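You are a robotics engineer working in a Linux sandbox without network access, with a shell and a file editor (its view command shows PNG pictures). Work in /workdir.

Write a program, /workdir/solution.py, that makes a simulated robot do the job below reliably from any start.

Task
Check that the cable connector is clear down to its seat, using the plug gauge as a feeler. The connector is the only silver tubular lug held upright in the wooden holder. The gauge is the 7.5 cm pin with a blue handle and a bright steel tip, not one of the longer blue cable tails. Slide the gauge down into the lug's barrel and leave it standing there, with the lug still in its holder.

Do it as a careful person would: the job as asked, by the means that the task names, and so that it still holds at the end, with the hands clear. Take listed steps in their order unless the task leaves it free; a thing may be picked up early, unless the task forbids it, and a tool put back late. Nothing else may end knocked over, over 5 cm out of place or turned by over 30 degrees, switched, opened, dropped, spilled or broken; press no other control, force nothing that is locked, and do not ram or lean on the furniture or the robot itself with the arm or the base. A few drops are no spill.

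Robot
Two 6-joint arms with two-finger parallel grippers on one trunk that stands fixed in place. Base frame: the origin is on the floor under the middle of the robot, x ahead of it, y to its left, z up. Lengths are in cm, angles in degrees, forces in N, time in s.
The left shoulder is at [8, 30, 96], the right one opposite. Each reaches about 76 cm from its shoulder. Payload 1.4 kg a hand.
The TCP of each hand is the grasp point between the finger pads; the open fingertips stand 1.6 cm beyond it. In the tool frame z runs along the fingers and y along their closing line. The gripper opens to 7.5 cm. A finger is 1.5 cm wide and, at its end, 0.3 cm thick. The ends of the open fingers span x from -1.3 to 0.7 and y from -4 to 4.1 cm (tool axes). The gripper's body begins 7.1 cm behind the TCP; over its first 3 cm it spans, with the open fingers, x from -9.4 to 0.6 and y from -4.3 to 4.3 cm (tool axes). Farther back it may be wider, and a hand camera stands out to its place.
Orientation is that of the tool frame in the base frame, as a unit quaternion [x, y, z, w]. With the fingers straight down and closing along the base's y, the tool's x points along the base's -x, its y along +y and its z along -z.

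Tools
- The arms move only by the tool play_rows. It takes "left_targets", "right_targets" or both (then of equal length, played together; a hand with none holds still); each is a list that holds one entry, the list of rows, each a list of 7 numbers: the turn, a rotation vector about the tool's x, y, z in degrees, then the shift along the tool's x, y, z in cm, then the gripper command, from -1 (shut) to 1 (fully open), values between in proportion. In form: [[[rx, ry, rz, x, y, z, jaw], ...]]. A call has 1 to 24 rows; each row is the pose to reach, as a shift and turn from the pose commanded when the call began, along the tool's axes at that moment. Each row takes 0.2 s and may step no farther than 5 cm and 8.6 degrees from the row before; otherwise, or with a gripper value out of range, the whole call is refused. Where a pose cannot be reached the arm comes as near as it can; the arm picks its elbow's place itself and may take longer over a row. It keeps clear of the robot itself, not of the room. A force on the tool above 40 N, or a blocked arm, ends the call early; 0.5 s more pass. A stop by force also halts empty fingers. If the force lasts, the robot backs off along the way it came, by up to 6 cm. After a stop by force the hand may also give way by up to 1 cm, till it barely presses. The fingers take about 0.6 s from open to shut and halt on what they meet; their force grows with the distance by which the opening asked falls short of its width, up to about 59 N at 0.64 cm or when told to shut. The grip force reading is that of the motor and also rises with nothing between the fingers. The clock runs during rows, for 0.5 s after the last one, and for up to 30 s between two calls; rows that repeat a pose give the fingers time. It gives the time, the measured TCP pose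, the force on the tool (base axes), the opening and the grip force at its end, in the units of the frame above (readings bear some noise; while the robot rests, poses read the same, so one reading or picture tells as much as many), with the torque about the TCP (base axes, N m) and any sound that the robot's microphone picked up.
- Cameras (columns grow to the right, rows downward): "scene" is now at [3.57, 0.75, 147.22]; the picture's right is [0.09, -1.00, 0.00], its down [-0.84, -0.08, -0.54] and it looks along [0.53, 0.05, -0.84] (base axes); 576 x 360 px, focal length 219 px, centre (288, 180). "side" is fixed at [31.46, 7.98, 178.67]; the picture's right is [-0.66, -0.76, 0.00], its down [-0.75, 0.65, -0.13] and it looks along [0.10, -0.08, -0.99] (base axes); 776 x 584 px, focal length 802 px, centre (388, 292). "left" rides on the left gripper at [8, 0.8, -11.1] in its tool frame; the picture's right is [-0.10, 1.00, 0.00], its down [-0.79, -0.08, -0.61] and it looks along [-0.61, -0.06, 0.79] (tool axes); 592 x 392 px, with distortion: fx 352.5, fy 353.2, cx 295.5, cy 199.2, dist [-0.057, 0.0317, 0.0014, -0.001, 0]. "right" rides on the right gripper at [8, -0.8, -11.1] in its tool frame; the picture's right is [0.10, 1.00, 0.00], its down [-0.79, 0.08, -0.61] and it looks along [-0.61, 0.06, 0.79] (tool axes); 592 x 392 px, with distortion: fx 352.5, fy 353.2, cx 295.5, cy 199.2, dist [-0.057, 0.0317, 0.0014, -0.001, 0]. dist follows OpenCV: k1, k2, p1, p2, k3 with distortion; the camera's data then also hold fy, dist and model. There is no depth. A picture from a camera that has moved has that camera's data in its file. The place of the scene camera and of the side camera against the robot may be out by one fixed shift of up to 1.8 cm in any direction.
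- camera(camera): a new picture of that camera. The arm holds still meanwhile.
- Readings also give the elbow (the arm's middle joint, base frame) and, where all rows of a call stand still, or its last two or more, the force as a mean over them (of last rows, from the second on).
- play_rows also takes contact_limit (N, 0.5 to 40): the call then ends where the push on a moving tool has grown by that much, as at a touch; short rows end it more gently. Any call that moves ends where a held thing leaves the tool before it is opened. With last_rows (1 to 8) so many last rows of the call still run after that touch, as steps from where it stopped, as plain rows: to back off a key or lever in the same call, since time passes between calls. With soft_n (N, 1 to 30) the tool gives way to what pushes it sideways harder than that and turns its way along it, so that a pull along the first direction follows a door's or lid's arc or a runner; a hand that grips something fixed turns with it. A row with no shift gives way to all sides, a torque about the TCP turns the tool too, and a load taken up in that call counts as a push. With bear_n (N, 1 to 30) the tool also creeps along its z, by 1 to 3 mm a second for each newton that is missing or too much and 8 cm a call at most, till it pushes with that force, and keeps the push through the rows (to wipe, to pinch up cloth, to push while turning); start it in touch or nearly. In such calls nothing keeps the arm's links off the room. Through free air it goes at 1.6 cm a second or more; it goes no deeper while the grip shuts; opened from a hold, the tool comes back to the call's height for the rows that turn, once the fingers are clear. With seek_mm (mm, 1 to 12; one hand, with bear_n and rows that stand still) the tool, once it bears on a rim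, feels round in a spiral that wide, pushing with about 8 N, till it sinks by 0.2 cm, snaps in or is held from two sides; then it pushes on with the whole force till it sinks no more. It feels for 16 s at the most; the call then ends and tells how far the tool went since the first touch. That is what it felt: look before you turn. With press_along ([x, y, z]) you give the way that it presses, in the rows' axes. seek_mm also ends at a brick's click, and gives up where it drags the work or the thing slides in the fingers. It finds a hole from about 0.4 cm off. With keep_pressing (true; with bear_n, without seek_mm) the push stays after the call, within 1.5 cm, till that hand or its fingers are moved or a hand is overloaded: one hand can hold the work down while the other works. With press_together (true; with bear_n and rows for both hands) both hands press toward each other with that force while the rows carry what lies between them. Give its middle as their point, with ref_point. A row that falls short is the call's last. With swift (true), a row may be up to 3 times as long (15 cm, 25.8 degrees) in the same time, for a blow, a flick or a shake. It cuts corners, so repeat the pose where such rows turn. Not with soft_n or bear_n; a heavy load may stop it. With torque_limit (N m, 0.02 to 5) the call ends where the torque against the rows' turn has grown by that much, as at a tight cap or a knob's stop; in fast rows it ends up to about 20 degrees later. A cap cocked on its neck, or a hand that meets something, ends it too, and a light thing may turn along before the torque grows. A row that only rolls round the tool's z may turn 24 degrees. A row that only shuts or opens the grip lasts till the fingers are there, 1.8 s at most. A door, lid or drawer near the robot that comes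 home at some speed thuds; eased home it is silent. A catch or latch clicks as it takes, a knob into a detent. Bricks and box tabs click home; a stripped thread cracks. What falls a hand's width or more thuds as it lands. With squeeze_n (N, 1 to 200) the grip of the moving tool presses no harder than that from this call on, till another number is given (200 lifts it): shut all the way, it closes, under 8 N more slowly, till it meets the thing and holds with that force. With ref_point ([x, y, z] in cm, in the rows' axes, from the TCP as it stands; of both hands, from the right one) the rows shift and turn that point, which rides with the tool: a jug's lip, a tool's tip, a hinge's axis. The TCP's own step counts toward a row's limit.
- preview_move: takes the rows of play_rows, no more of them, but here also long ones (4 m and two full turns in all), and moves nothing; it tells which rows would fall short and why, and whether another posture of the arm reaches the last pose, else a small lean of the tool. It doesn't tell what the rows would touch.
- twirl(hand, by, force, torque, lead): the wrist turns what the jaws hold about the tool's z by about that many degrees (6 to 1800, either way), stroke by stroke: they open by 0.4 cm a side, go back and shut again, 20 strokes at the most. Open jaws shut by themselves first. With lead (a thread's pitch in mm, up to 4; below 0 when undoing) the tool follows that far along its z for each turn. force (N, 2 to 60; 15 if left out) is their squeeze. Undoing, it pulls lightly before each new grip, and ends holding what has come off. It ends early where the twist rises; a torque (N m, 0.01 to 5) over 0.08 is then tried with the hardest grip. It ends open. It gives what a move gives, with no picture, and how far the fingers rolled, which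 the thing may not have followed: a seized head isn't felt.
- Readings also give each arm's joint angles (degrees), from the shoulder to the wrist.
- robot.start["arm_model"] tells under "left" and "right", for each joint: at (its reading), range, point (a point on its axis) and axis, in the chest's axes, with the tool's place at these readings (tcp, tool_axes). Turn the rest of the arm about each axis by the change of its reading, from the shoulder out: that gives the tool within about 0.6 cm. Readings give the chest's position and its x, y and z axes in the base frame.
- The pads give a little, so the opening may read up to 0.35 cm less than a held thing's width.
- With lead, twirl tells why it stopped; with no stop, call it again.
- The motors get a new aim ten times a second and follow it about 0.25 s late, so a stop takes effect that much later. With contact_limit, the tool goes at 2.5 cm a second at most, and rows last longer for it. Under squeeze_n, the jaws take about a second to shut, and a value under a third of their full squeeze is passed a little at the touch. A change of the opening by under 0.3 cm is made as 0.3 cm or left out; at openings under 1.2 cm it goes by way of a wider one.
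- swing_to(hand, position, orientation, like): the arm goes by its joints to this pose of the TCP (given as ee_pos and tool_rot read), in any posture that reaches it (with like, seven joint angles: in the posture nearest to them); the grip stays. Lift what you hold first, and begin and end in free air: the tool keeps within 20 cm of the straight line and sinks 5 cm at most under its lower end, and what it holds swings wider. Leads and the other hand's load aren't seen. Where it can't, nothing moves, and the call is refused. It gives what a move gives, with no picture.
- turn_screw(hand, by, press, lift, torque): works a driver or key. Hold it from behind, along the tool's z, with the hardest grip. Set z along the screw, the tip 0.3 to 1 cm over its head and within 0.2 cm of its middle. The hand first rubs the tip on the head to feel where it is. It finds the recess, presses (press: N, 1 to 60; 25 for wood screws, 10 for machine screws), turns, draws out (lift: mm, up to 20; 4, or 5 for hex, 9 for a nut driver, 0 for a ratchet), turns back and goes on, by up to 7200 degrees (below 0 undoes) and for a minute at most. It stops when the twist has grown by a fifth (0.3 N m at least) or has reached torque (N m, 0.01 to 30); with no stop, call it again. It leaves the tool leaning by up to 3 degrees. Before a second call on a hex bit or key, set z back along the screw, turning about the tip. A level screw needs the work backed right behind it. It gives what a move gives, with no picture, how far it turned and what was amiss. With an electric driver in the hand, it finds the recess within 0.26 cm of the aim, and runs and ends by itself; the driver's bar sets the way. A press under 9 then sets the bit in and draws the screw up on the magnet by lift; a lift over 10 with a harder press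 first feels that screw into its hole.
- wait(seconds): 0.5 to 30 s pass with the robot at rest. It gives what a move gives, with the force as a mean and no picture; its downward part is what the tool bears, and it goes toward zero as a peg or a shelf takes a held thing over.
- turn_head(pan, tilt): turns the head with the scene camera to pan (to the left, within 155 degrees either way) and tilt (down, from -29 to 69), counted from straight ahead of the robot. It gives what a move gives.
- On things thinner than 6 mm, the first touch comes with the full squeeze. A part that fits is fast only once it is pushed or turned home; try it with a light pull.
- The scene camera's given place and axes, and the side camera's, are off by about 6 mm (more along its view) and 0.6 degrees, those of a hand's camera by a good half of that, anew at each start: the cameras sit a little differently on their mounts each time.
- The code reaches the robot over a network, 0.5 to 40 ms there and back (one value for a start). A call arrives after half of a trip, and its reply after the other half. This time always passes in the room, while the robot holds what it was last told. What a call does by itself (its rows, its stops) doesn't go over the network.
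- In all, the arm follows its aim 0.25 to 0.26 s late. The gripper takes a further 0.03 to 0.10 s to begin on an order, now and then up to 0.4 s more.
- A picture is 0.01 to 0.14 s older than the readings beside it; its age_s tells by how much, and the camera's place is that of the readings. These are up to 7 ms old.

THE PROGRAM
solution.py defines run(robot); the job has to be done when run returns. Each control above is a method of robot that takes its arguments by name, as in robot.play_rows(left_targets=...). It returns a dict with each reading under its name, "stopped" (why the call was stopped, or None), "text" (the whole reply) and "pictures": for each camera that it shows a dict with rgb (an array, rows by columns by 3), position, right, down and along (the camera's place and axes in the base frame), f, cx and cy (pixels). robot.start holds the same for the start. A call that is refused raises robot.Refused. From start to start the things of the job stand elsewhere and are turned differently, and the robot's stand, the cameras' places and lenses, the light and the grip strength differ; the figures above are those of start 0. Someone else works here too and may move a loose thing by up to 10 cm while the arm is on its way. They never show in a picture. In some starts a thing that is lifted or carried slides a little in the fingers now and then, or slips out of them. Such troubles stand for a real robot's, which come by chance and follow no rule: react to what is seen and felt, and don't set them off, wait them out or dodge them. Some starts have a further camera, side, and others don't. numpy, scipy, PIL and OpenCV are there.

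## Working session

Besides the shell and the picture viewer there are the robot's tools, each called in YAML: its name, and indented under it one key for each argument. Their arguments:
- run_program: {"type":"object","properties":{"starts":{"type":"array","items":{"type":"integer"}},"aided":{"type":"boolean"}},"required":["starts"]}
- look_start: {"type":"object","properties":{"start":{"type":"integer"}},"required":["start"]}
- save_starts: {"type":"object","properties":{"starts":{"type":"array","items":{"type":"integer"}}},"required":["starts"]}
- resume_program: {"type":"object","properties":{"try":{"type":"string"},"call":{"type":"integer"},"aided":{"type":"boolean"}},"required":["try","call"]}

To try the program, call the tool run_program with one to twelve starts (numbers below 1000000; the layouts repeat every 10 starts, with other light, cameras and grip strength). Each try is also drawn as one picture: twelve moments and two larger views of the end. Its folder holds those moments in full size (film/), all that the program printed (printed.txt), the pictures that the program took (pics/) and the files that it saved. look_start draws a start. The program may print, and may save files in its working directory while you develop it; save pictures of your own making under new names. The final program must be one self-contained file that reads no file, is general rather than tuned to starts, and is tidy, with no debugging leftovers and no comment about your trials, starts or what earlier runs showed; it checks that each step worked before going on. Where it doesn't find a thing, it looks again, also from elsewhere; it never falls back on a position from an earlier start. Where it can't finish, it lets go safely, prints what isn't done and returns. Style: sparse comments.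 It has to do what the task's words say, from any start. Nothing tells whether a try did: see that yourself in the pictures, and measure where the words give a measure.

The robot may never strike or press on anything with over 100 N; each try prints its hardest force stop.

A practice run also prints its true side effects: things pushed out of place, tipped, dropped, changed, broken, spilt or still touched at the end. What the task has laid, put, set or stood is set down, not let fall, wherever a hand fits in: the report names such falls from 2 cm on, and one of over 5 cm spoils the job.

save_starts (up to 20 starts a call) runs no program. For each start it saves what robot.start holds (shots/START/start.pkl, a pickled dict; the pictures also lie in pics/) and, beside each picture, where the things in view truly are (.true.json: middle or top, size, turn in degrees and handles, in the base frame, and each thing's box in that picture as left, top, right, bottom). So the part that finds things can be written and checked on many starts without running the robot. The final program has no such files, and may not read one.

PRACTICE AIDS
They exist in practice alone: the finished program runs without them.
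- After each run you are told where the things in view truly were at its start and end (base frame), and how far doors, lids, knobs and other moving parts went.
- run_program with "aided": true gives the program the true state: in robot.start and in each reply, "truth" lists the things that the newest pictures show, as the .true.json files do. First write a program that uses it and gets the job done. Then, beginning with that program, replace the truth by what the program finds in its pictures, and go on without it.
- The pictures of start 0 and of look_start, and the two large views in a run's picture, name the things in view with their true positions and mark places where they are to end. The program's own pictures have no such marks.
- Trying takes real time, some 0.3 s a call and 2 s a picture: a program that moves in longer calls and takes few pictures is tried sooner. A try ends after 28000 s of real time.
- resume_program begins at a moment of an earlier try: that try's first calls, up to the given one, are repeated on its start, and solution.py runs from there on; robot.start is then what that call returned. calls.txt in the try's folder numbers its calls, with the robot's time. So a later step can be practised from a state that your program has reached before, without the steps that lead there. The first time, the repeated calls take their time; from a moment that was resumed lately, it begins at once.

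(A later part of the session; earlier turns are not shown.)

run_program:
  starts: [410270,528341,637452,746563,855674,964785,173896,282907,391018,500129]

```text
start 410270: the program ran to its end; ended at 166 s after 121 calls; force stops 0; side effects: none; picture: runs/020_start410270/film.png
truly, at the start (base frame, cm): plug gauge middle [47.6, 13.1, 84.5], turned -152.0 degrees; first lug barrel top [52.0, -2.4, 88.7], turned -180.0 degrees; stripped tail middle [50.0, -22.4, 84.6], turned -90.0 degrees; stripped tail middle [55.0, -22.4, 84.6], turned -90.0 degrees; wire brush middle [55.0, 45.0, 86.0], turned -90.0 degrees; lug holder middle [52.0, -5.4, 85.5], turned -180.0 degrees; lug crimper pointer middle [68.0, 21.5, 91.5], turned to 0.0 degrees (shut 0.0, open 240.0); large aluminium cable lug middle [52.0, -2.4, 88.2], turned -180.0 degrees; sleeved joint middle [49.0, -65.0, 85.1], turned -90.0 degrees; sponge middle [77.0, -35.0, 85.6]; lug crimper release valve middle [64.4, -1.5, 91.4], turned to 90.0 degrees (shut 0.0, open 90.0); sleeved joint middle [55.0, -65.0, 85.1], turned -90.0 degrees; lug crimper pump lever middle [67.2, -8.5, 105.4], turned to -0.0 degrees (shut 0.0, open 32.0); gland top drawer middle [61.9, 5.0, 66.3], slid to 0.0 (shut 0.0, open 36.0); lug top drawer middle [61.9, 55.0, 66.3], slid to 0.0 (shut 0.0, open 36.0); lug crimper die middle [73.0, 4.8, 92.1], slid to 0.0 (shut 0.0, open 4.0)
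truly, at the end (base frame, cm): plug gauge middle [52.2, -2.5, 92.3], turned 102.0 degrees; first lug barrel top [52.1, -2.4, 88.7], turned -180.0 degrees; wire brush middle [55.0, 45.0, 86.0], turned -90.0 degrees; stripped tail middle [50.0, -22.4, 84.6], turned -90.0 degrees; sleeved joint middle [49.0, -65.0, 85.1], turned -90.0 degrees; stripped tail middle [55.0, -22.4, 84.6], turned -90.0 degrees; sleeved joint middle [55.0, -65.0, 85.1], turned -90.0 degrees; lug crimper pointer middle [68.0, 21.5, 91.5], turned to 0.0 degrees (shut 0.0, open 240.0); lug holder middle [52.0, -5.4, 85.5], turned 180.0 degrees
truly, parts that move: lug crimper pointer turns from 0 (shut) to 240 (open) degrees: 0 at the start, 0 to 0 on the way, 0 at the end; lug crimper release valve turns from 0 (shut) to 90 (open) degrees: 90 at the start, 90 to 90 on the way, 90 at the end; lug crimper pump lever turns from 0 (shut) to 32 (open) degrees: -0 at the start, -0 to -0 on the way, -0 at the end; gland top drawer slides from 0 (shut) to 360 (open) mm: 0 at the start, 0 to 0 on the way, 0 at the end; lug top drawer slides from 0 (shut) to 360 (open) mm: 0 at the start, 0 to 0 on the way, 0 at the end; lug crimper die slides from 0 (shut) to 40 (open) mm: 0 at the start, 0 to 0 on the way, 0 at the end; gland second drawer slides from 0 (shut) to 360 (open) mm: 0 at the start, 0 to 0 on the way, 0 at the end
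The gauge stands in the lug's barrel, down at the seat.

start 528341: the program ran to its end; ended at 170 s after 116 calls; force stops 0; side effects: none; picture: runs/020_start528341/film.png
truly, at the start (base frame, cm): plug gauge middle [50.7, 19.9, 84.5], turned 94.0 degrees; first lug barrel top [47.0, 4.4, 88.7], turned 180.0 degrees; stripped tail middle [45.0, -15.6, 84.6], turned -90.0 degrees; stripped tail middle [50.0, -15.6, 84.6], turned -90.0 degrees; wire brush middle [50.0, 50.0, 86.0], turned -90.0 degrees; large aluminium cable lug middle [47.0, 4.4, 88.2], turned 180.0 degrees; lug holder middle [47.0, 1.4, 85.5], turned -180.0 degrees; sleeved joint middle [44.0, -60.0, 85.1], turned -90.0 degrees; sleeved joint middle [50.0, -60.0, 85.1], turned -90.0 degrees; sponge middle [72.0, -30.0, 85.6]; lug crimper release valve middle [59.4, 3.5, 91.4], turned to 90.0 degrees (shut 0.0, open 90.0); gland top drawer middle [56.9, 10.0, 66.3], slid to 0.0 (shut 0.0, open 36.0); lug crimper die middle [68.0, 9.8, 92.1], slid to 0.0 (shut 0.0, open 4.0); lug crimper pump lever middle [62.2, -3.5, 105.4], turned to -0.0 degrees (shut 0.0, open 32.0); lug top drawer middle [56.9, 60.0, 66.3], slid to 0.0 (shut 0.0, open 36.0); cap cupboard left door middle [40.9, -32.6, 44.2], turned to 0.0 degrees (shut 0.0, open 105.0)
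truly, at the end (base frame, cm): plug gauge middle [47.4, 4.5, 92.3], turned -81.0 degrees; first lug barrel top [47.1, 4.4, 88.7], turned 180.0 degrees; wire brush middle [50.0, 50.0, 86.0], turned -90.0 degrees; sleeved joint middle [44.0, -60.0, 85.1], turned -90.0 degrees; sleeved joint middle [50.0, -60.0, 85.1], turned -90.0 degrees; stripped tail middle [45.0, -15.6, 84.6], turned -90.0 degrees; stripped tail middle [50.0, -15.6, 84.6], turned -90.0 degrees; large aluminium cable lug middle [47.1, 4.4, 88.2], turned 180.0 degrees; lug holder middle [47.0, 1.4, 85.5], turned 180.0 degrees
truly, parts that move: lug crimper release valve turns from 0 (shut) to 90 (open) degrees: 90 at the start, 90 to 90 on the way, 90 at the end; gland top drawer slides from 0 (shut) to 360 (open) mm: 0 at the start, 0 to 0 on the way, 0 at the end; lug crimper die slides from 0 (shut) to 40 (open) mm: 0 at the start, 0 to 0 on the way, 0 at the end; lug crimper pump lever turns from 0 (shut) to 32 (open) degrees: -0 at the start, -0 to -0 on the way, -0 at the end; lug top drawer slides from 0 (shut) to 360 (open) mm: 0 at the start, 0 to 0 on the way, 0 at the end; cap cupboard left door turns from 0 (shut) to 105 (open) degrees: 0 at the start, 0 to 0 on the way, 0 at the end; gland second drawer slides from 0 (shut) to 360 (open) mm: 0 at the start, 0 to 0 on the way, 0 at the end
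The gauge stands in the lug's barrel, down at the seat.

start 637452: the program ran to its end; ended at 152 s after 102 calls; force stops 0; side effects: none; picture: runs/020_start637452/film.png
truly, at the start (base frame, cm): plug gauge middle [52.7, 20.2, 84.5], turned 128.0 degrees; first lug barrel top [47.0, 7.5, 88.7], turned -180.0 degrees; stripped tail middle [45.0, -12.5, 84.6], turned -90.0 degrees; wire brush middle [50.0, 50.0, 86.0], turned -90.0 degrees; stripped tail middle [50.0, -12.5, 84.6], turned -90.0 degrees; large aluminium cable lug middle [47.0, 7.5, 88.2], turned -180.0 degrees; lug holder middle [47.0, 4.5, 85.5], turned -180.0 degrees; sleeved joint middle [44.0, -60.0, 85.1], turned -90.0 degrees; sleeved joint middle [50.0, -60.0, 85.1], turned -90.0 degrees; sponge middle [72.0, -30.0, 85.6]; lug crimper release valve middle [59.4, 3.5, 91.4], turned to 90.0 degrees (shut 0.0, open 90.0); gland top drawer middle [56.9, 10.0, 66.3], slid to 0.0 (shut 0.0, open 36.0); lug crimper die middle [68.0, 9.8, 92.1], slid to 0.0 (shut 0.0, open 4.0); lug crimper pump lever middle [62.2, -3.5, 105.4], turned to -0.0 degrees (shut 0.0, open 32.0); lug top drawer middle [56.9, 60.0, 66.3], slid to 0.0 (shut 0.0, open 36.0); cap cupboard left door middle [40.9, -32.6, 44.2], turned to 0.0 degrees (shut 0.0, open 105.0)
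truly, at the end (base frame, cm): plug gauge middle [46.9, 6.6, 92.3], turned 72.0 degrees; first lug barrel top [47.0, 7.2, 88.7], turned 180.0 degrees; wire brush middle [50.0, 50.0, 86.0], turned -90.0 degrees; sleeved joint middle [44.0, -60.0, 85.1], turned -90.0 degrees; sleeved joint middle [50.0, -60.0, 85.1], turned -90.0 degrees; stripped tail middle [45.0, -12.5, 84.6], turned -90.0 degrees; stripped tail middle [50.0, -12.5, 84.6], turned -90.0 degrees; large aluminium cable lug middle [47.0, 7.2, 88.2], turned 180.0 degrees; lug holder middle [47.0, 4.5, 85.5], turned 180.0 degrees
truly, parts that move: lug crimper release valve turns from 0 (shut) to 90 (open) degrees: 90 at the start, 90 to 90 on the way, 90 at the end; gland top drawer slides from 0 (shut) to 360 (open) mm: 0 at the start, 0 to 0 on the way, 0 at the end; lug crimper die slides from 0 (shut) to 40 (open) mm: 0 at the start, 0 to 0 on the way, 0 at the end; lug crimper pump lever turns from 0 (shut) to 32 (open) degrees: -0 at the start, -0 to -0 on the way, -0 at the end; lug top drawer slides from 0 (shut) to 360 (open) mm: 0 at the start, 0 to 0 on the way, 0 at the end; cap cupboard left door turns from 0 (shut) to 105 (open) degrees: 0 at the start, 0 to 0 on the way, 0 at the end; lug crimper pointer turns from 0 (shut) to 240 (open) degrees: 0 at the start, 0 to 0 on the way, 0 at the end; gland second drawer slides from 0 (shut) to 360 (open) mm: 0 at the start, 0 to 0 on the way, 0 at the end
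The gauge stands in the lug's barrel, down at the seat.

start 746563: the program ran to its end; ended at 142 s after 101 calls; force stops 0; side effects: none; picture: runs/020_start746563/film.png
truly, at the start (base frame, cm): plug gauge middle [45.3, 3.7, 84.5], turned 137.0 degrees; first lug barrel top [47.0, -26.0, 88.7], turned 180.0 degrees; lug holder middle [47.0, -29.0, 85.5], turned 180.0 degrees; large aluminium cable lug middle [47.0, -26.0, 88.2], turned 180.0 degrees; wire brush middle [50.0, 40.0, 86.0], turned -90.0 degrees; stripped tail middle [45.0, -46.0, 84.6], turned -90.0 degrees; stripped tail middle [50.0, -46.0, 84.6], turned -90.0 degrees; lug crimper release valve middle [59.4, -6.5, 91.4], turned to 90.0 degrees (shut 0.0, open 90.0); lug crimper pump lever middle [62.2, -13.5, 105.4], turned to -0.0 degrees (shut 0.0, open 32.0); sponge middle [72.0, -40.0, 85.6]; lug top drawer middle [56.9, 50.0, 66.3], slid to 0.0 (shut 0.0, open 36.0); sleeved joint middle [44.0, -70.0, 85.1], turned -90.0 degrees; sleeved joint middle [50.0, -70.0, 85.1], turned -90.0 degrees; gland top drawer middle [56.9, 0.0, 66.3], slid to 0.0 (shut 0.0, open 36.0); lug crimper die middle [68.0, -0.2, 92.1], slid to 0.0 (shut 0.0, open 4.0)
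truly, at the end (base frame, cm): plug gauge middle [47.1, -27.3, 92.2], turned 90.0 degrees; first lug barrel top [47.0, -26.4, 88.6], turned 180.0 degrees; stripped tail middle [45.0, -46.0, 84.6], turned -90.0 degrees; large aluminium cable lug middle [47.0, -26.4, 88.2], turned 180.0 degrees; wire brush middle [50.0, 40.0, 86.0], turned -90.0 degrees; lug holder middle [47.0, -29.0, 85.5], turned 180.0 degrees; stripped tail middle [50.0, -46.0, 84.6], turned -90.0 degrees; sleeved joint middle [44.0, -70.0, 85.1], turned -90.0 degrees; sleeved joint middle [50.0, -70.0, 85.1], turned -90.0 degrees; lug crimper pump lever middle [62.2, -13.5, 105.4], turned to -0.0 degrees (shut 0.0, open 32.0)
truly, parts that move: lug crimper release valve turns from 0 (shut) to 90 (open) degrees: 90 at the start, 90 to 90 on the way, 90 at the end; lug crimper pump lever turns from 0 (shut) to 32 (open) degrees: -0 at the start, -0 to -0 on the way, -0 at the end; lug top drawer slides from 0 (shut) to 360 (open) mm: 0 at the start, 0 to 0 on the way, 0 at the end; gland top drawer slides from 0 (shut) to 360 (open) mm: 0 at the start, 0 to 0 on the way, 0 at the end; lug crimper die slides from 0 (shut) to 40 (open) mm: 0 at the start, 0 to 0 on the way, 0 at the end; gland second drawer slides from 0 (shut) to 360 (open) mm: 0 at the start, 0 to 0 on the way, 0 at the end; lug crimper pointer turns from 0 (shut) to 240 (open) degrees: 0 at the start, 0 to 0 on the way, 0 at the end
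The gauge stands in the lug's barrel, down at the seat.

start 855674: the program ran to its end; ended at 147 s after 110 calls; force stops 0; side effects: none; picture: runs/020_start855674/film.png
truly, at the start (base frame, cm): plug gauge middle [48.9, -0.3, 84.5], turned -147.0 degrees; first lug barrel top [52.0, -16.4, 88.7], turned 180.0 degrees; stripped tail middle [50.0, -36.4, 84.6], turned -90.0 degrees; lug holder middle [52.0, -19.4, 85.5], turned -180.0 degrees; stripped tail middle [55.0, -36.4, 84.6], turned -90.0 degrees; large aluminium cable lug middle [52.0, -16.4, 88.2], turned 180.0 degrees; wire brush middle [55.0, 45.0, 86.0], turned -90.0 degrees; lug crimper pointer middle [68.0, 21.5, 91.5], turned to 0.0 degrees (shut 0.0, open 240.0); sleeved joint middle [49.0, -65.0, 85.1], turned -90.0 degrees; sponge middle [77.0, -35.0, 85.6]; lug crimper release valve middle [64.4, -1.5, 91.4], turned to 90.0 degrees (shut 0.0, open 90.0); sleeved joint middle [55.0, -65.0, 85.1], turned -90.0 degrees; lug crimper pump lever middle [67.2, -8.5, 105.4], turned to -0.0 degrees (shut 0.0, open 32.0); gland top drawer middle [61.9, 5.0, 66.3], slid to 0.0 (shut 0.0, open 36.0); lug top drawer middle [61.9, 55.0, 66.3], slid to 0.0 (shut 0.0, open 36.0); lug crimper die middle [73.0, 4.8, 92.1], slid to 0.0 (shut 0.0, open 4.0)
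truly, at the end (base frame, cm): plug gauge middle [52.2, -16.4, 92.3], turned -87.0 degrees; first lug barrel top [52.1, -16.4, 88.7], turned 180.0 degrees; stripped tail middle [50.0, -36.4, 84.6], turned -90.0 degrees; wire brush middle [55.0, 45.0, 86.0], turned -90.0 degrees; stripped tail middle [55.0, -36.4, 84.6], turned -90.0 degrees; lug holder middle [52.0, -19.4, 85.5], turned 180.0 degrees; large aluminium cable lug middle [52.1, -16.4, 88.2], turned 180.0 degrees; sleeved joint middle [49.0, -65.0, 85.1], turned -90.0 degrees; sleeved joint middle [55.0, -65.0, 85.1], turned -90.0 degrees; lug crimper pointer middle [68.0, 21.5, 91.5], turned to 0.0 degrees (shut 0.0, open 240.0)
truly, parts that move: lug crimper pointer turns from 0 (shut) to 240 (open) degrees: 0 at the start, 0 to 0 on the way, 0 at the end; lug crimper release valve turns from 0 (shut) to 90 (open) degrees: 90 at the start, 90 to 90 on the way, 90 at the end; lug crimper pump lever turns from 0 (shut) to 32 (open) degrees: -0 at the start, -0 to -0 on the way, -0 at the end; gland top drawer slides from 0 (shut) to 360 (open) mm: 0 at the start, 0 to 0 on the way, 0 at the end; lug top drawer slides from 0 (shut) to 360 (open) mm: 0 at the start, 0 to 0 on the way, 0 at the end; lug crimper die slides from 0 (shut) to 40 (open) mm: 0 at the start, 0 to 0 on the way, 0 at the end; gland second drawer slides from 0 (shut) to 360 (open) mm: 0 at the start, 0 to 0 on the way, 0 at the end
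The gauge stands in the lug's barrel, down at the seat.

start 964785: the program ran to its end; ended at 183 s after 120 calls; force stops 0; side effects: none; picture: runs/020_start964785/film.png
truly, at the start (base frame, cm): plug gauge middle [44.4, -5.4, 84.5], turned -91.0 degrees; first lug barrel top [53.4, -13.0, 88.7], turned -180.0 degrees; stripped tail middle [51.4, -33.0, 84.6], turned -90.0 degrees; wire brush middle [50.0, 40.0, 86.0], turned -90.0 degrees; stripped tail middle [56.4, -33.0, 84.6], turned -90.0 degrees; lug holder middle [53.4, -16.0, 85.5], turned -180.0 degrees; large aluminium cable lug middle [53.4, -13.0, 88.2], turned -180.0 degrees; lug crimper pointer middle [63.0, 16.5, 91.5], turned to 0.0 degrees (shut 0.0, open 240.0); lug crimper release valve middle [59.4, -6.5, 91.4], turned to 90.0 degrees (shut 0.0, open 90.0); lug crimper pump lever middle [62.2, -13.5, 105.4], turned to -0.0 degrees (shut 0.0, open 32.0); sponge middle [72.0, -40.0, 85.6]; lug top drawer middle [56.9, 50.0, 66.3], slid to 0.0 (shut 0.0, open 36.0); gland top drawer middle [56.9, 0.0, 66.3], slid to 0.0 (shut 0.0, open 36.0); lug crimper die middle [68.0, -0.2, 92.1], slid to 0.0 (shut 0.0, open 4.0)
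truly, at the end (base frame, cm): plug gauge middle [53.6, -13.1, 92.3], turned 74.0 degrees; first lug barrel top [53.5, -13.0, 88.7], turned 180.0 degrees; wire brush middle [50.0, 40.0, 86.0], turned -90.0 degrees; stripped tail middle [51.4, -33.0, 84.6], turned -90.0 degrees; stripped tail middle [56.4, -33.0, 84.6], turned -90.0 degrees; lug holder middle [53.4, -16.0, 85.5], turned 180.0 degrees; sleeved joint middle [44.0, -70.0, 85.1], turned -90.0 degrees; large aluminium cable lug middle [53.5, -13.0, 88.2], turned 180.0 degrees; sleeved joint middle [50.0, -70.0, 85.1], turned -90.0 degrees; lug crimper pump lever middle [62.2, -13.5, 105.4], turned to -0.0 degrees (shut 0.0, open 32.0); lug crimper pointer middle [63.0, 16.5, 91.5], turned to 0.0 degrees (shut 0.0, open 240.0); sponge middle [72.0, -40.0, 85.6]; lug crimper release valve middle [59.4, -6.5, 91.4], turned to 90.0 degrees (shut 0.0, open 90.0)
truly, parts that move: lug crimper pointer turns from 0 (shut) to 240 (open) degrees: 0 at the start, 0 to 0 on the way, 0 at the end; lug crimper release valve turns from 0 (shut) to 90 (open) degrees: 90 at the start, 90 to 90 on the way, 90 at the end; lug crimper pump lever turns from 0 (shut) to 32 (open) degrees: -0 at the start, -0 to -0 on the way, -0 at the end; lug top drawer slides from 0 (shut) to 360 (open) mm: 0 at the start, 0 to 0 on the way, 0 at the end; gland top drawer slides from 0 (shut) to 360 (open) mm: 0 at the start, 0 to 0 on the way, 0 at the end; lug crimper die slides from 0 (shut) to 40 (open) mm: 0 at the start, 0 to 0 on the way, 0 at the end; gland second drawer slides from 0 (shut) to 360 (open) mm: 0 at the start, 0 to 0 on the way, 0 at the end
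The gauge stands in the lug's barrel, down at the seat.

start 173896: the program ran to its end; ended at 127 s after 82 calls; force stops 0; side effects: none; picture: runs/020_start173896/film.png
truly, at the start (base frame, cm): plug gauge middle [43.5, 5.8, 84.5], turned 101.0 degrees; first lug barrel top [47.0, -14.8, 88.7], turned 180.0 degrees; stripped tail middle [45.0, -34.8, 84.6], turned -90.0 degrees; stripped tail middle [50.0, -34.8, 84.6], turned -90.0 degrees; lug holder middle [47.0, -17.8, 85.5], turned -180.0 degrees; wire brush middle [50.0, 45.0, 86.0], turned -90.0 degrees; large aluminium cable lug middle [47.0, -14.8, 88.2], turned 180.0 degrees; lug crimper pointer middle [63.0, 21.5, 91.5], turned to 0.0 degrees (shut 0.0, open 240.0); sponge middle [72.0, -35.0, 85.6]; lug crimper release valve middle [59.4, -1.5, 91.4], turned to 90.0 degrees (shut 0.0, open 90.0); lug crimper pump lever middle [62.2, -8.5, 105.4], turned to -0.0 degrees (shut 0.0, open 32.0); sleeved joint middle [50.0, -65.0, 85.1], turned -90.0 degrees; lug top drawer middle [56.9, 55.0, 66.3], slid to 0.0 (shut 0.0, open 36.0); gland top drawer middle [56.9, 5.0, 66.3], slid to 0.0 (shut 0.0, open 36.0); lug crimper die middle [68.0, 4.8, 92.1], slid to 0.0 (shut 0.0, open 4.0)
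truly, at the end (base frame, cm): plug gauge middle [47.1, -15.0, 92.3], turned 95.0 degrees; first lug barrel top [47.1, -14.8, 88.7], turned 180.0 degrees; stripped tail middle [45.0, -34.8, 84.6], turned -90.0 degrees; wire brush middle [50.0, 45.0, 86.0], turned -90.0 degrees; stripped tail middle [50.0, -34.8, 84.6], turned -90.0 degrees; lug holder middle [47.0, -17.8, 85.5], turned 180.0 degrees; large aluminium cable lug middle [47.1, -14.8, 88.2], turned 180.0 degrees; sleeved joint middle [44.0, -65.0, 85.1], turned -90.0 degrees; sleeved joint middle [50.0, -65.0, 85.1], turned -90.0 degrees; lug crimper pointer middle [63.0, 21.5, 91.5], turned to 0.0 degrees (shut 0.0, open 240.0)
truly, parts that move: lug crimper pointer turns from 0 (shut) to 240 (open) degrees: 0 at the start, 0 to 0 on the way, 0 at the end; lug crimper release valve turns from 0 (shut) to 90 (open) degrees: 90 at the start, 90 to 90 on the way, 90 at the end; lug crimper pump lever turns from 0 (shut) to 32 (open) degrees: -0 at the start, -0 to -0 on the way, -0 at the end; lug top drawer slides from 0 (shut) to 360 (open) mm: 0 at the start, 0 to 0 on the way, 0 at the end; gland top drawer slides from 0 (shut) to 360 (open) mm: 0 at the start, 0 to 0 on the way, 0 at the end; lug crimper die slides from 0 (shut) to 40 (open) mm: 0 at the start, 0 to 0 on the way, 0 at the end; gland second drawer slides from 0 (shut) to 360 (open) mm: 0 at the start, 0 to 0 on the way, 0 at the end
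The gauge stands in the lug's barrel, down at the seat.

start 282907: the program ran to its end; ended at 161 s after 114 calls; force stops 0; side effects: none; picture: runs/020_start282907/film.png
truly, at the start (base frame, cm): plug gauge middle [48.6, 15.5, 84.5], turned -26.0 degrees; first lug barrel top [52.9, -8.0, 88.7], turned -180.0 degrees; stripped tail middle [50.9, -28.0, 84.6], turned -90.0 degrees; wire brush middle [50.0, 45.0, 86.0], turned -90.0 degrees; stripped tail middle [55.9, -28.0, 84.6], turned -90.0 degrees; lug holder middle [52.9, -11.0, 85.5], turned -180.0 degrees; lug crimper pointer middle [63.0, 21.5, 91.5], turned to 0.0 degrees (shut 0.0, open 240.0); large aluminium cable lug middle [52.9, -8.0, 88.2], turned -180.0 degrees; sponge middle [72.0, -35.0, 85.6]; lug crimper release valve middle [59.4, -1.5, 91.4], turned to 90.0 degrees (shut 0.0, open 90.0); sleeved joint middle [44.0, -65.0, 85.1], turned -90.0 degrees; lug crimper pump lever middle [62.2, -8.5, 105.4], turned to -0.0 degrees (shut 0.0, open 32.0); sleeved joint middle [50.0, -65.0, 85.1], turned -90.0 degrees; lug top drawer middle [56.9, 55.0, 66.3], slid to 0.0 (shut 0.0, open 36.0); gland top drawer middle [56.9, 5.0, 66.3], slid to 0.0 (shut 0.0, open 36.0); lug crimper die middle [68.0, 4.8, 92.1], slid to 0.0 (shut 0.0, open 4.0)
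truly, at the end (base frame, cm): plug gauge middle [53.0, -8.8, 92.3], turned 80.0 degrees; first lug barrel top [53.0, -8.3, 88.7], turned 180.0 degrees; wire brush middle [50.0, 45.0, 86.0], turned -90.0 degrees; stripped tail middle [50.9, -28.0, 84.6], turned -90.0 degrees; sleeved joint middle [44.0, -65.0, 85.1], turned -90.0 degrees; stripped tail middle [55.9, -28.0, 84.6], turned -90.0 degrees; sleeved joint middle [50.0, -65.0, 85.1], turned -90.0 degrees; lug crimper pointer middle [63.0, 21.5, 91.5], turned to 0.0 degrees (shut 0.0, open 240.0); lug holder middle [52.9, -11.0, 85.5], turned 180.0 degrees; large aluminium cable lug middle [53.0, -8.3, 88.2], turned 180.0 degrees
truly, parts that move: lug crimper pointer turns from 0 (shut) to 240 (open) degrees: 0 at the start, 0 to 0 on the way, 0 at the end; lug crimper release valve turns from 0 (shut) to 90 (open) degrees: 90 at the start, 90 to 90 on the way, 90 at the end; lug crimper pump lever turns from 0 (shut) to 32 (open) degrees: -0 at the start, -0 to -0 on the way, -0 at the end; lug top drawer slides from 0 (shut) to 360 (open) mm: 0 at the start, 0 to 0 on the way, 0 at the end; gland top drawer slides from 0 (shut) to 360 (open) mm: 0 at the start, 0 to 0 on the way, 0 at the end; lug crimper die slides from 0 (shut) to 40 (open) mm: 0 at the start, 0 to 0 on the way, 0 at the end; cap cupboard left door turns from 0 (shut) to 105 (open) degrees: 0 at the start, 0 to 0 on the way, 0 at the end; gland second drawer slides from 0 (shut) to 360 (open) mm: 0 at the start, 0 to 0 on the way, 0 at the end
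The gauge stands in the lug's barrel, down at the seat.

start 391018: the program ran to its end; ended at 127 s after 82 calls; force stops 0; side effects: none; picture: runs/020_start391018/film.png
truly, at the start (base frame, cm): plug gauge middle [41.6, 21.5, 84.5], turned -73.0 degrees; first lug barrel top [47.0, 2.5, 88.7], turned -180.0 degrees; stripped tail middle [45.0, -17.5, 84.6], turned -90.0 degrees; wire brush middle [50.0, 45.0, 86.0], turned -90.0 degrees; stripped tail middle [50.0, -17.5, 84.6], turned -90.0 degrees; lug crimper pointer middle [63.0, 21.5, 91.5], turned to 0.0 degrees (shut 0.0, open 240.0); large aluminium cable lug middle [47.0, 2.5, 88.2], turned -180.0 degrees; lug holder middle [47.0, -0.5, 85.5], turned -180.0 degrees; sponge middle [72.0, -35.0, 85.6]; lug crimper release valve middle [59.4, -1.5, 91.4], turned to 90.0 degrees (shut 0.0, open 90.0); lug crimper pump lever middle [62.2, -8.5, 105.4], turned to -0.0 degrees (shut 0.0, open 32.0); sleeved joint middle [50.0, -65.0, 85.1], turned -90.0 degrees; gland top drawer middle [56.9, 5.0, 66.3], slid to 0.0 (shut 0.0, open 36.0); lug top drawer middle [56.9, 55.0, 66.3], slid to 0.0 (shut 0.0, open 36.0); lug crimper die middle [68.0, 4.8, 92.1], slid to 0.0 (shut 0.0, open 4.0)
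truly, at the end (base frame, cm): plug gauge middle [47.0, 1.7, 92.3], turned 63.0 degrees; first lug barrel top [47.1, 2.2, 88.7], turned 180.0 degrees; wire brush middle [50.0, 45.0, 86.0], turned -90.0 degrees; stripped tail middle [45.0, -17.5, 84.6], turned -90.0 degrees; sleeved joint middle [44.0, -65.0, 85.1], turned -90.0 degrees; stripped tail middle [50.0, -17.5, 84.6], turned -90.0 degrees; sleeved joint middle [50.0, -65.0, 85.1], turned -90.0 degrees; lug crimper pointer middle [63.0, 21.5, 91.5], turned to 0.0 degrees (shut 0.0, open 240.0); insulation strip middle [43.7, 76.0, 87.1], turned -90.0 degrees; insulation strip middle [47.0, 76.0, 87.1], turned -90.0 degrees; strip stand middle [47.0, 76.0, 85.5], turned -180.0 degrees; insulation strip middle [50.3, 76.0, 87.1], turned -90.0 degrees; large aluminium cable lug middle [47.1, 2.3, 88.2], turned 180.0 degrees; lug crimper pump lever middle [62.2, -8.5, 105.4], turned to -0.0 degrees (shut 0.0, open 32.0); sponge middle [72.0, -35.0, 85.6]
truly, parts that move: lug crimper pointer turns from 0 (shut) to 240 (open) degrees: 0 at the start, 0 to 0 on the way, 0 at the end; lug crimper release valve turns from 0 (shut) to 90 (open) degrees: 90 at the start, 90 to 90 on the way, 90 at the end; lug crimper pump lever turns from 0 (shut) to 32 (open) degrees: -0 at the start, -0 to -0 on the way, -0 at the end; gland top drawer slides from 0 (shut) to 360 (open) mm: 0 at the start, 0 to 0 on the way, 0 at the end; lug top drawer slides from 0 (shut) to 360 (open) mm: 0 at the start, 0 to 0 on the way, 0 at the end; lug crimper die slides from 0 (shut) to 40 (open) mm: 0 at the start, 0 to 0 on the way, 0 at the end
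The gauge stands in the lug's barrel, down at the seat.

start 500129: the program ran to its end; ended at 147 s after 102 calls; force stops 0; side effects: none; picture: runs/020_start500129/film.png
truly, at the start (base frame, cm): plug gauge middle [62.8, 4.4, 84.5], turned -176.0 degrees; first lug barrel top [62.0, -5.1, 88.7], turned -180.0 degrees; stripped tail middle [60.0, -25.1, 84.6], turned -90.0 degrees; stripped tail middle [65.0, -25.1, 84.6], turned -90.0 degrees; wire brush middle [65.0, 40.0, 86.0], turned -90.0 degrees; lug holder middle [62.0, -8.1, 85.5], turned -180.0 degrees; large aluminium cable lug middle [62.0, -5.1, 88.2], turned -180.0 degrees; lug crimper release valve middle [74.4, -6.5, 91.4], turned to 90.0 degrees (shut 0.0, open 90.0); lug top drawer middle [71.9, 50.0, 66.3], slid to 0.0 (shut 0.0, open 36.0); lug crimper pump lever middle [77.2, -13.5, 105.4], turned to -0.0 degrees (shut 0.0, open 32.0)
truly, at the end (base frame, cm): plug gauge middle [62.2, -6.0, 92.3], turned 93.0 degrees; first lug barrel top [62.1, -5.4, 88.7], turned 180.0 degrees; stripped tail middle [60.0, -25.1, 84.6], turned -90.0 degrees; wire brush middle [65.0, 40.0, 86.0], turned -90.0 degrees; stripped tail middle [65.0, -25.1, 84.6], turned -90.0 degrees; insulation strip middle [58.7, 71.0, 87.1], turned -90.0 degrees; sleeved joint middle [59.0, -70.0, 85.1], turned -90.0 degrees
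truly, parts that move: lug crimper release valve turns from 0 (shut) to 90 (open) degrees: 90 at the start, 90 to 90 on the way, 90 at the end; lug top drawer slides from 0 (shut) to 360 (open) mm: 0 at the start, 0 to 0 on the way, 0 at the end; lug crimper pump lever turns from 0 (shut) to 32 (open) degrees: -0 at the start, -0 to -0 on the way, -0 at the end; lug crimper die slides from 0 (shut) to 40 (open) mm: 0 at the start, 0 to 0 on the way, 0 at the end; gland top drawer slides from 0 (shut) to 360 (open) mm: 0 at the start, 0 to 0 on the way, 0 at the end; lug crimper pointer turns from 0 (shut) to 240 (open) degrees: 0 at the start, 0 to 0 on the way, 0 at the end; gland second drawer slides from 0 (shut) to 360 (open) mm: 0 at the start, 0 to 0 on the way, 0 at the end
The gauge stands in the lug's barrel, down at the seat.
```

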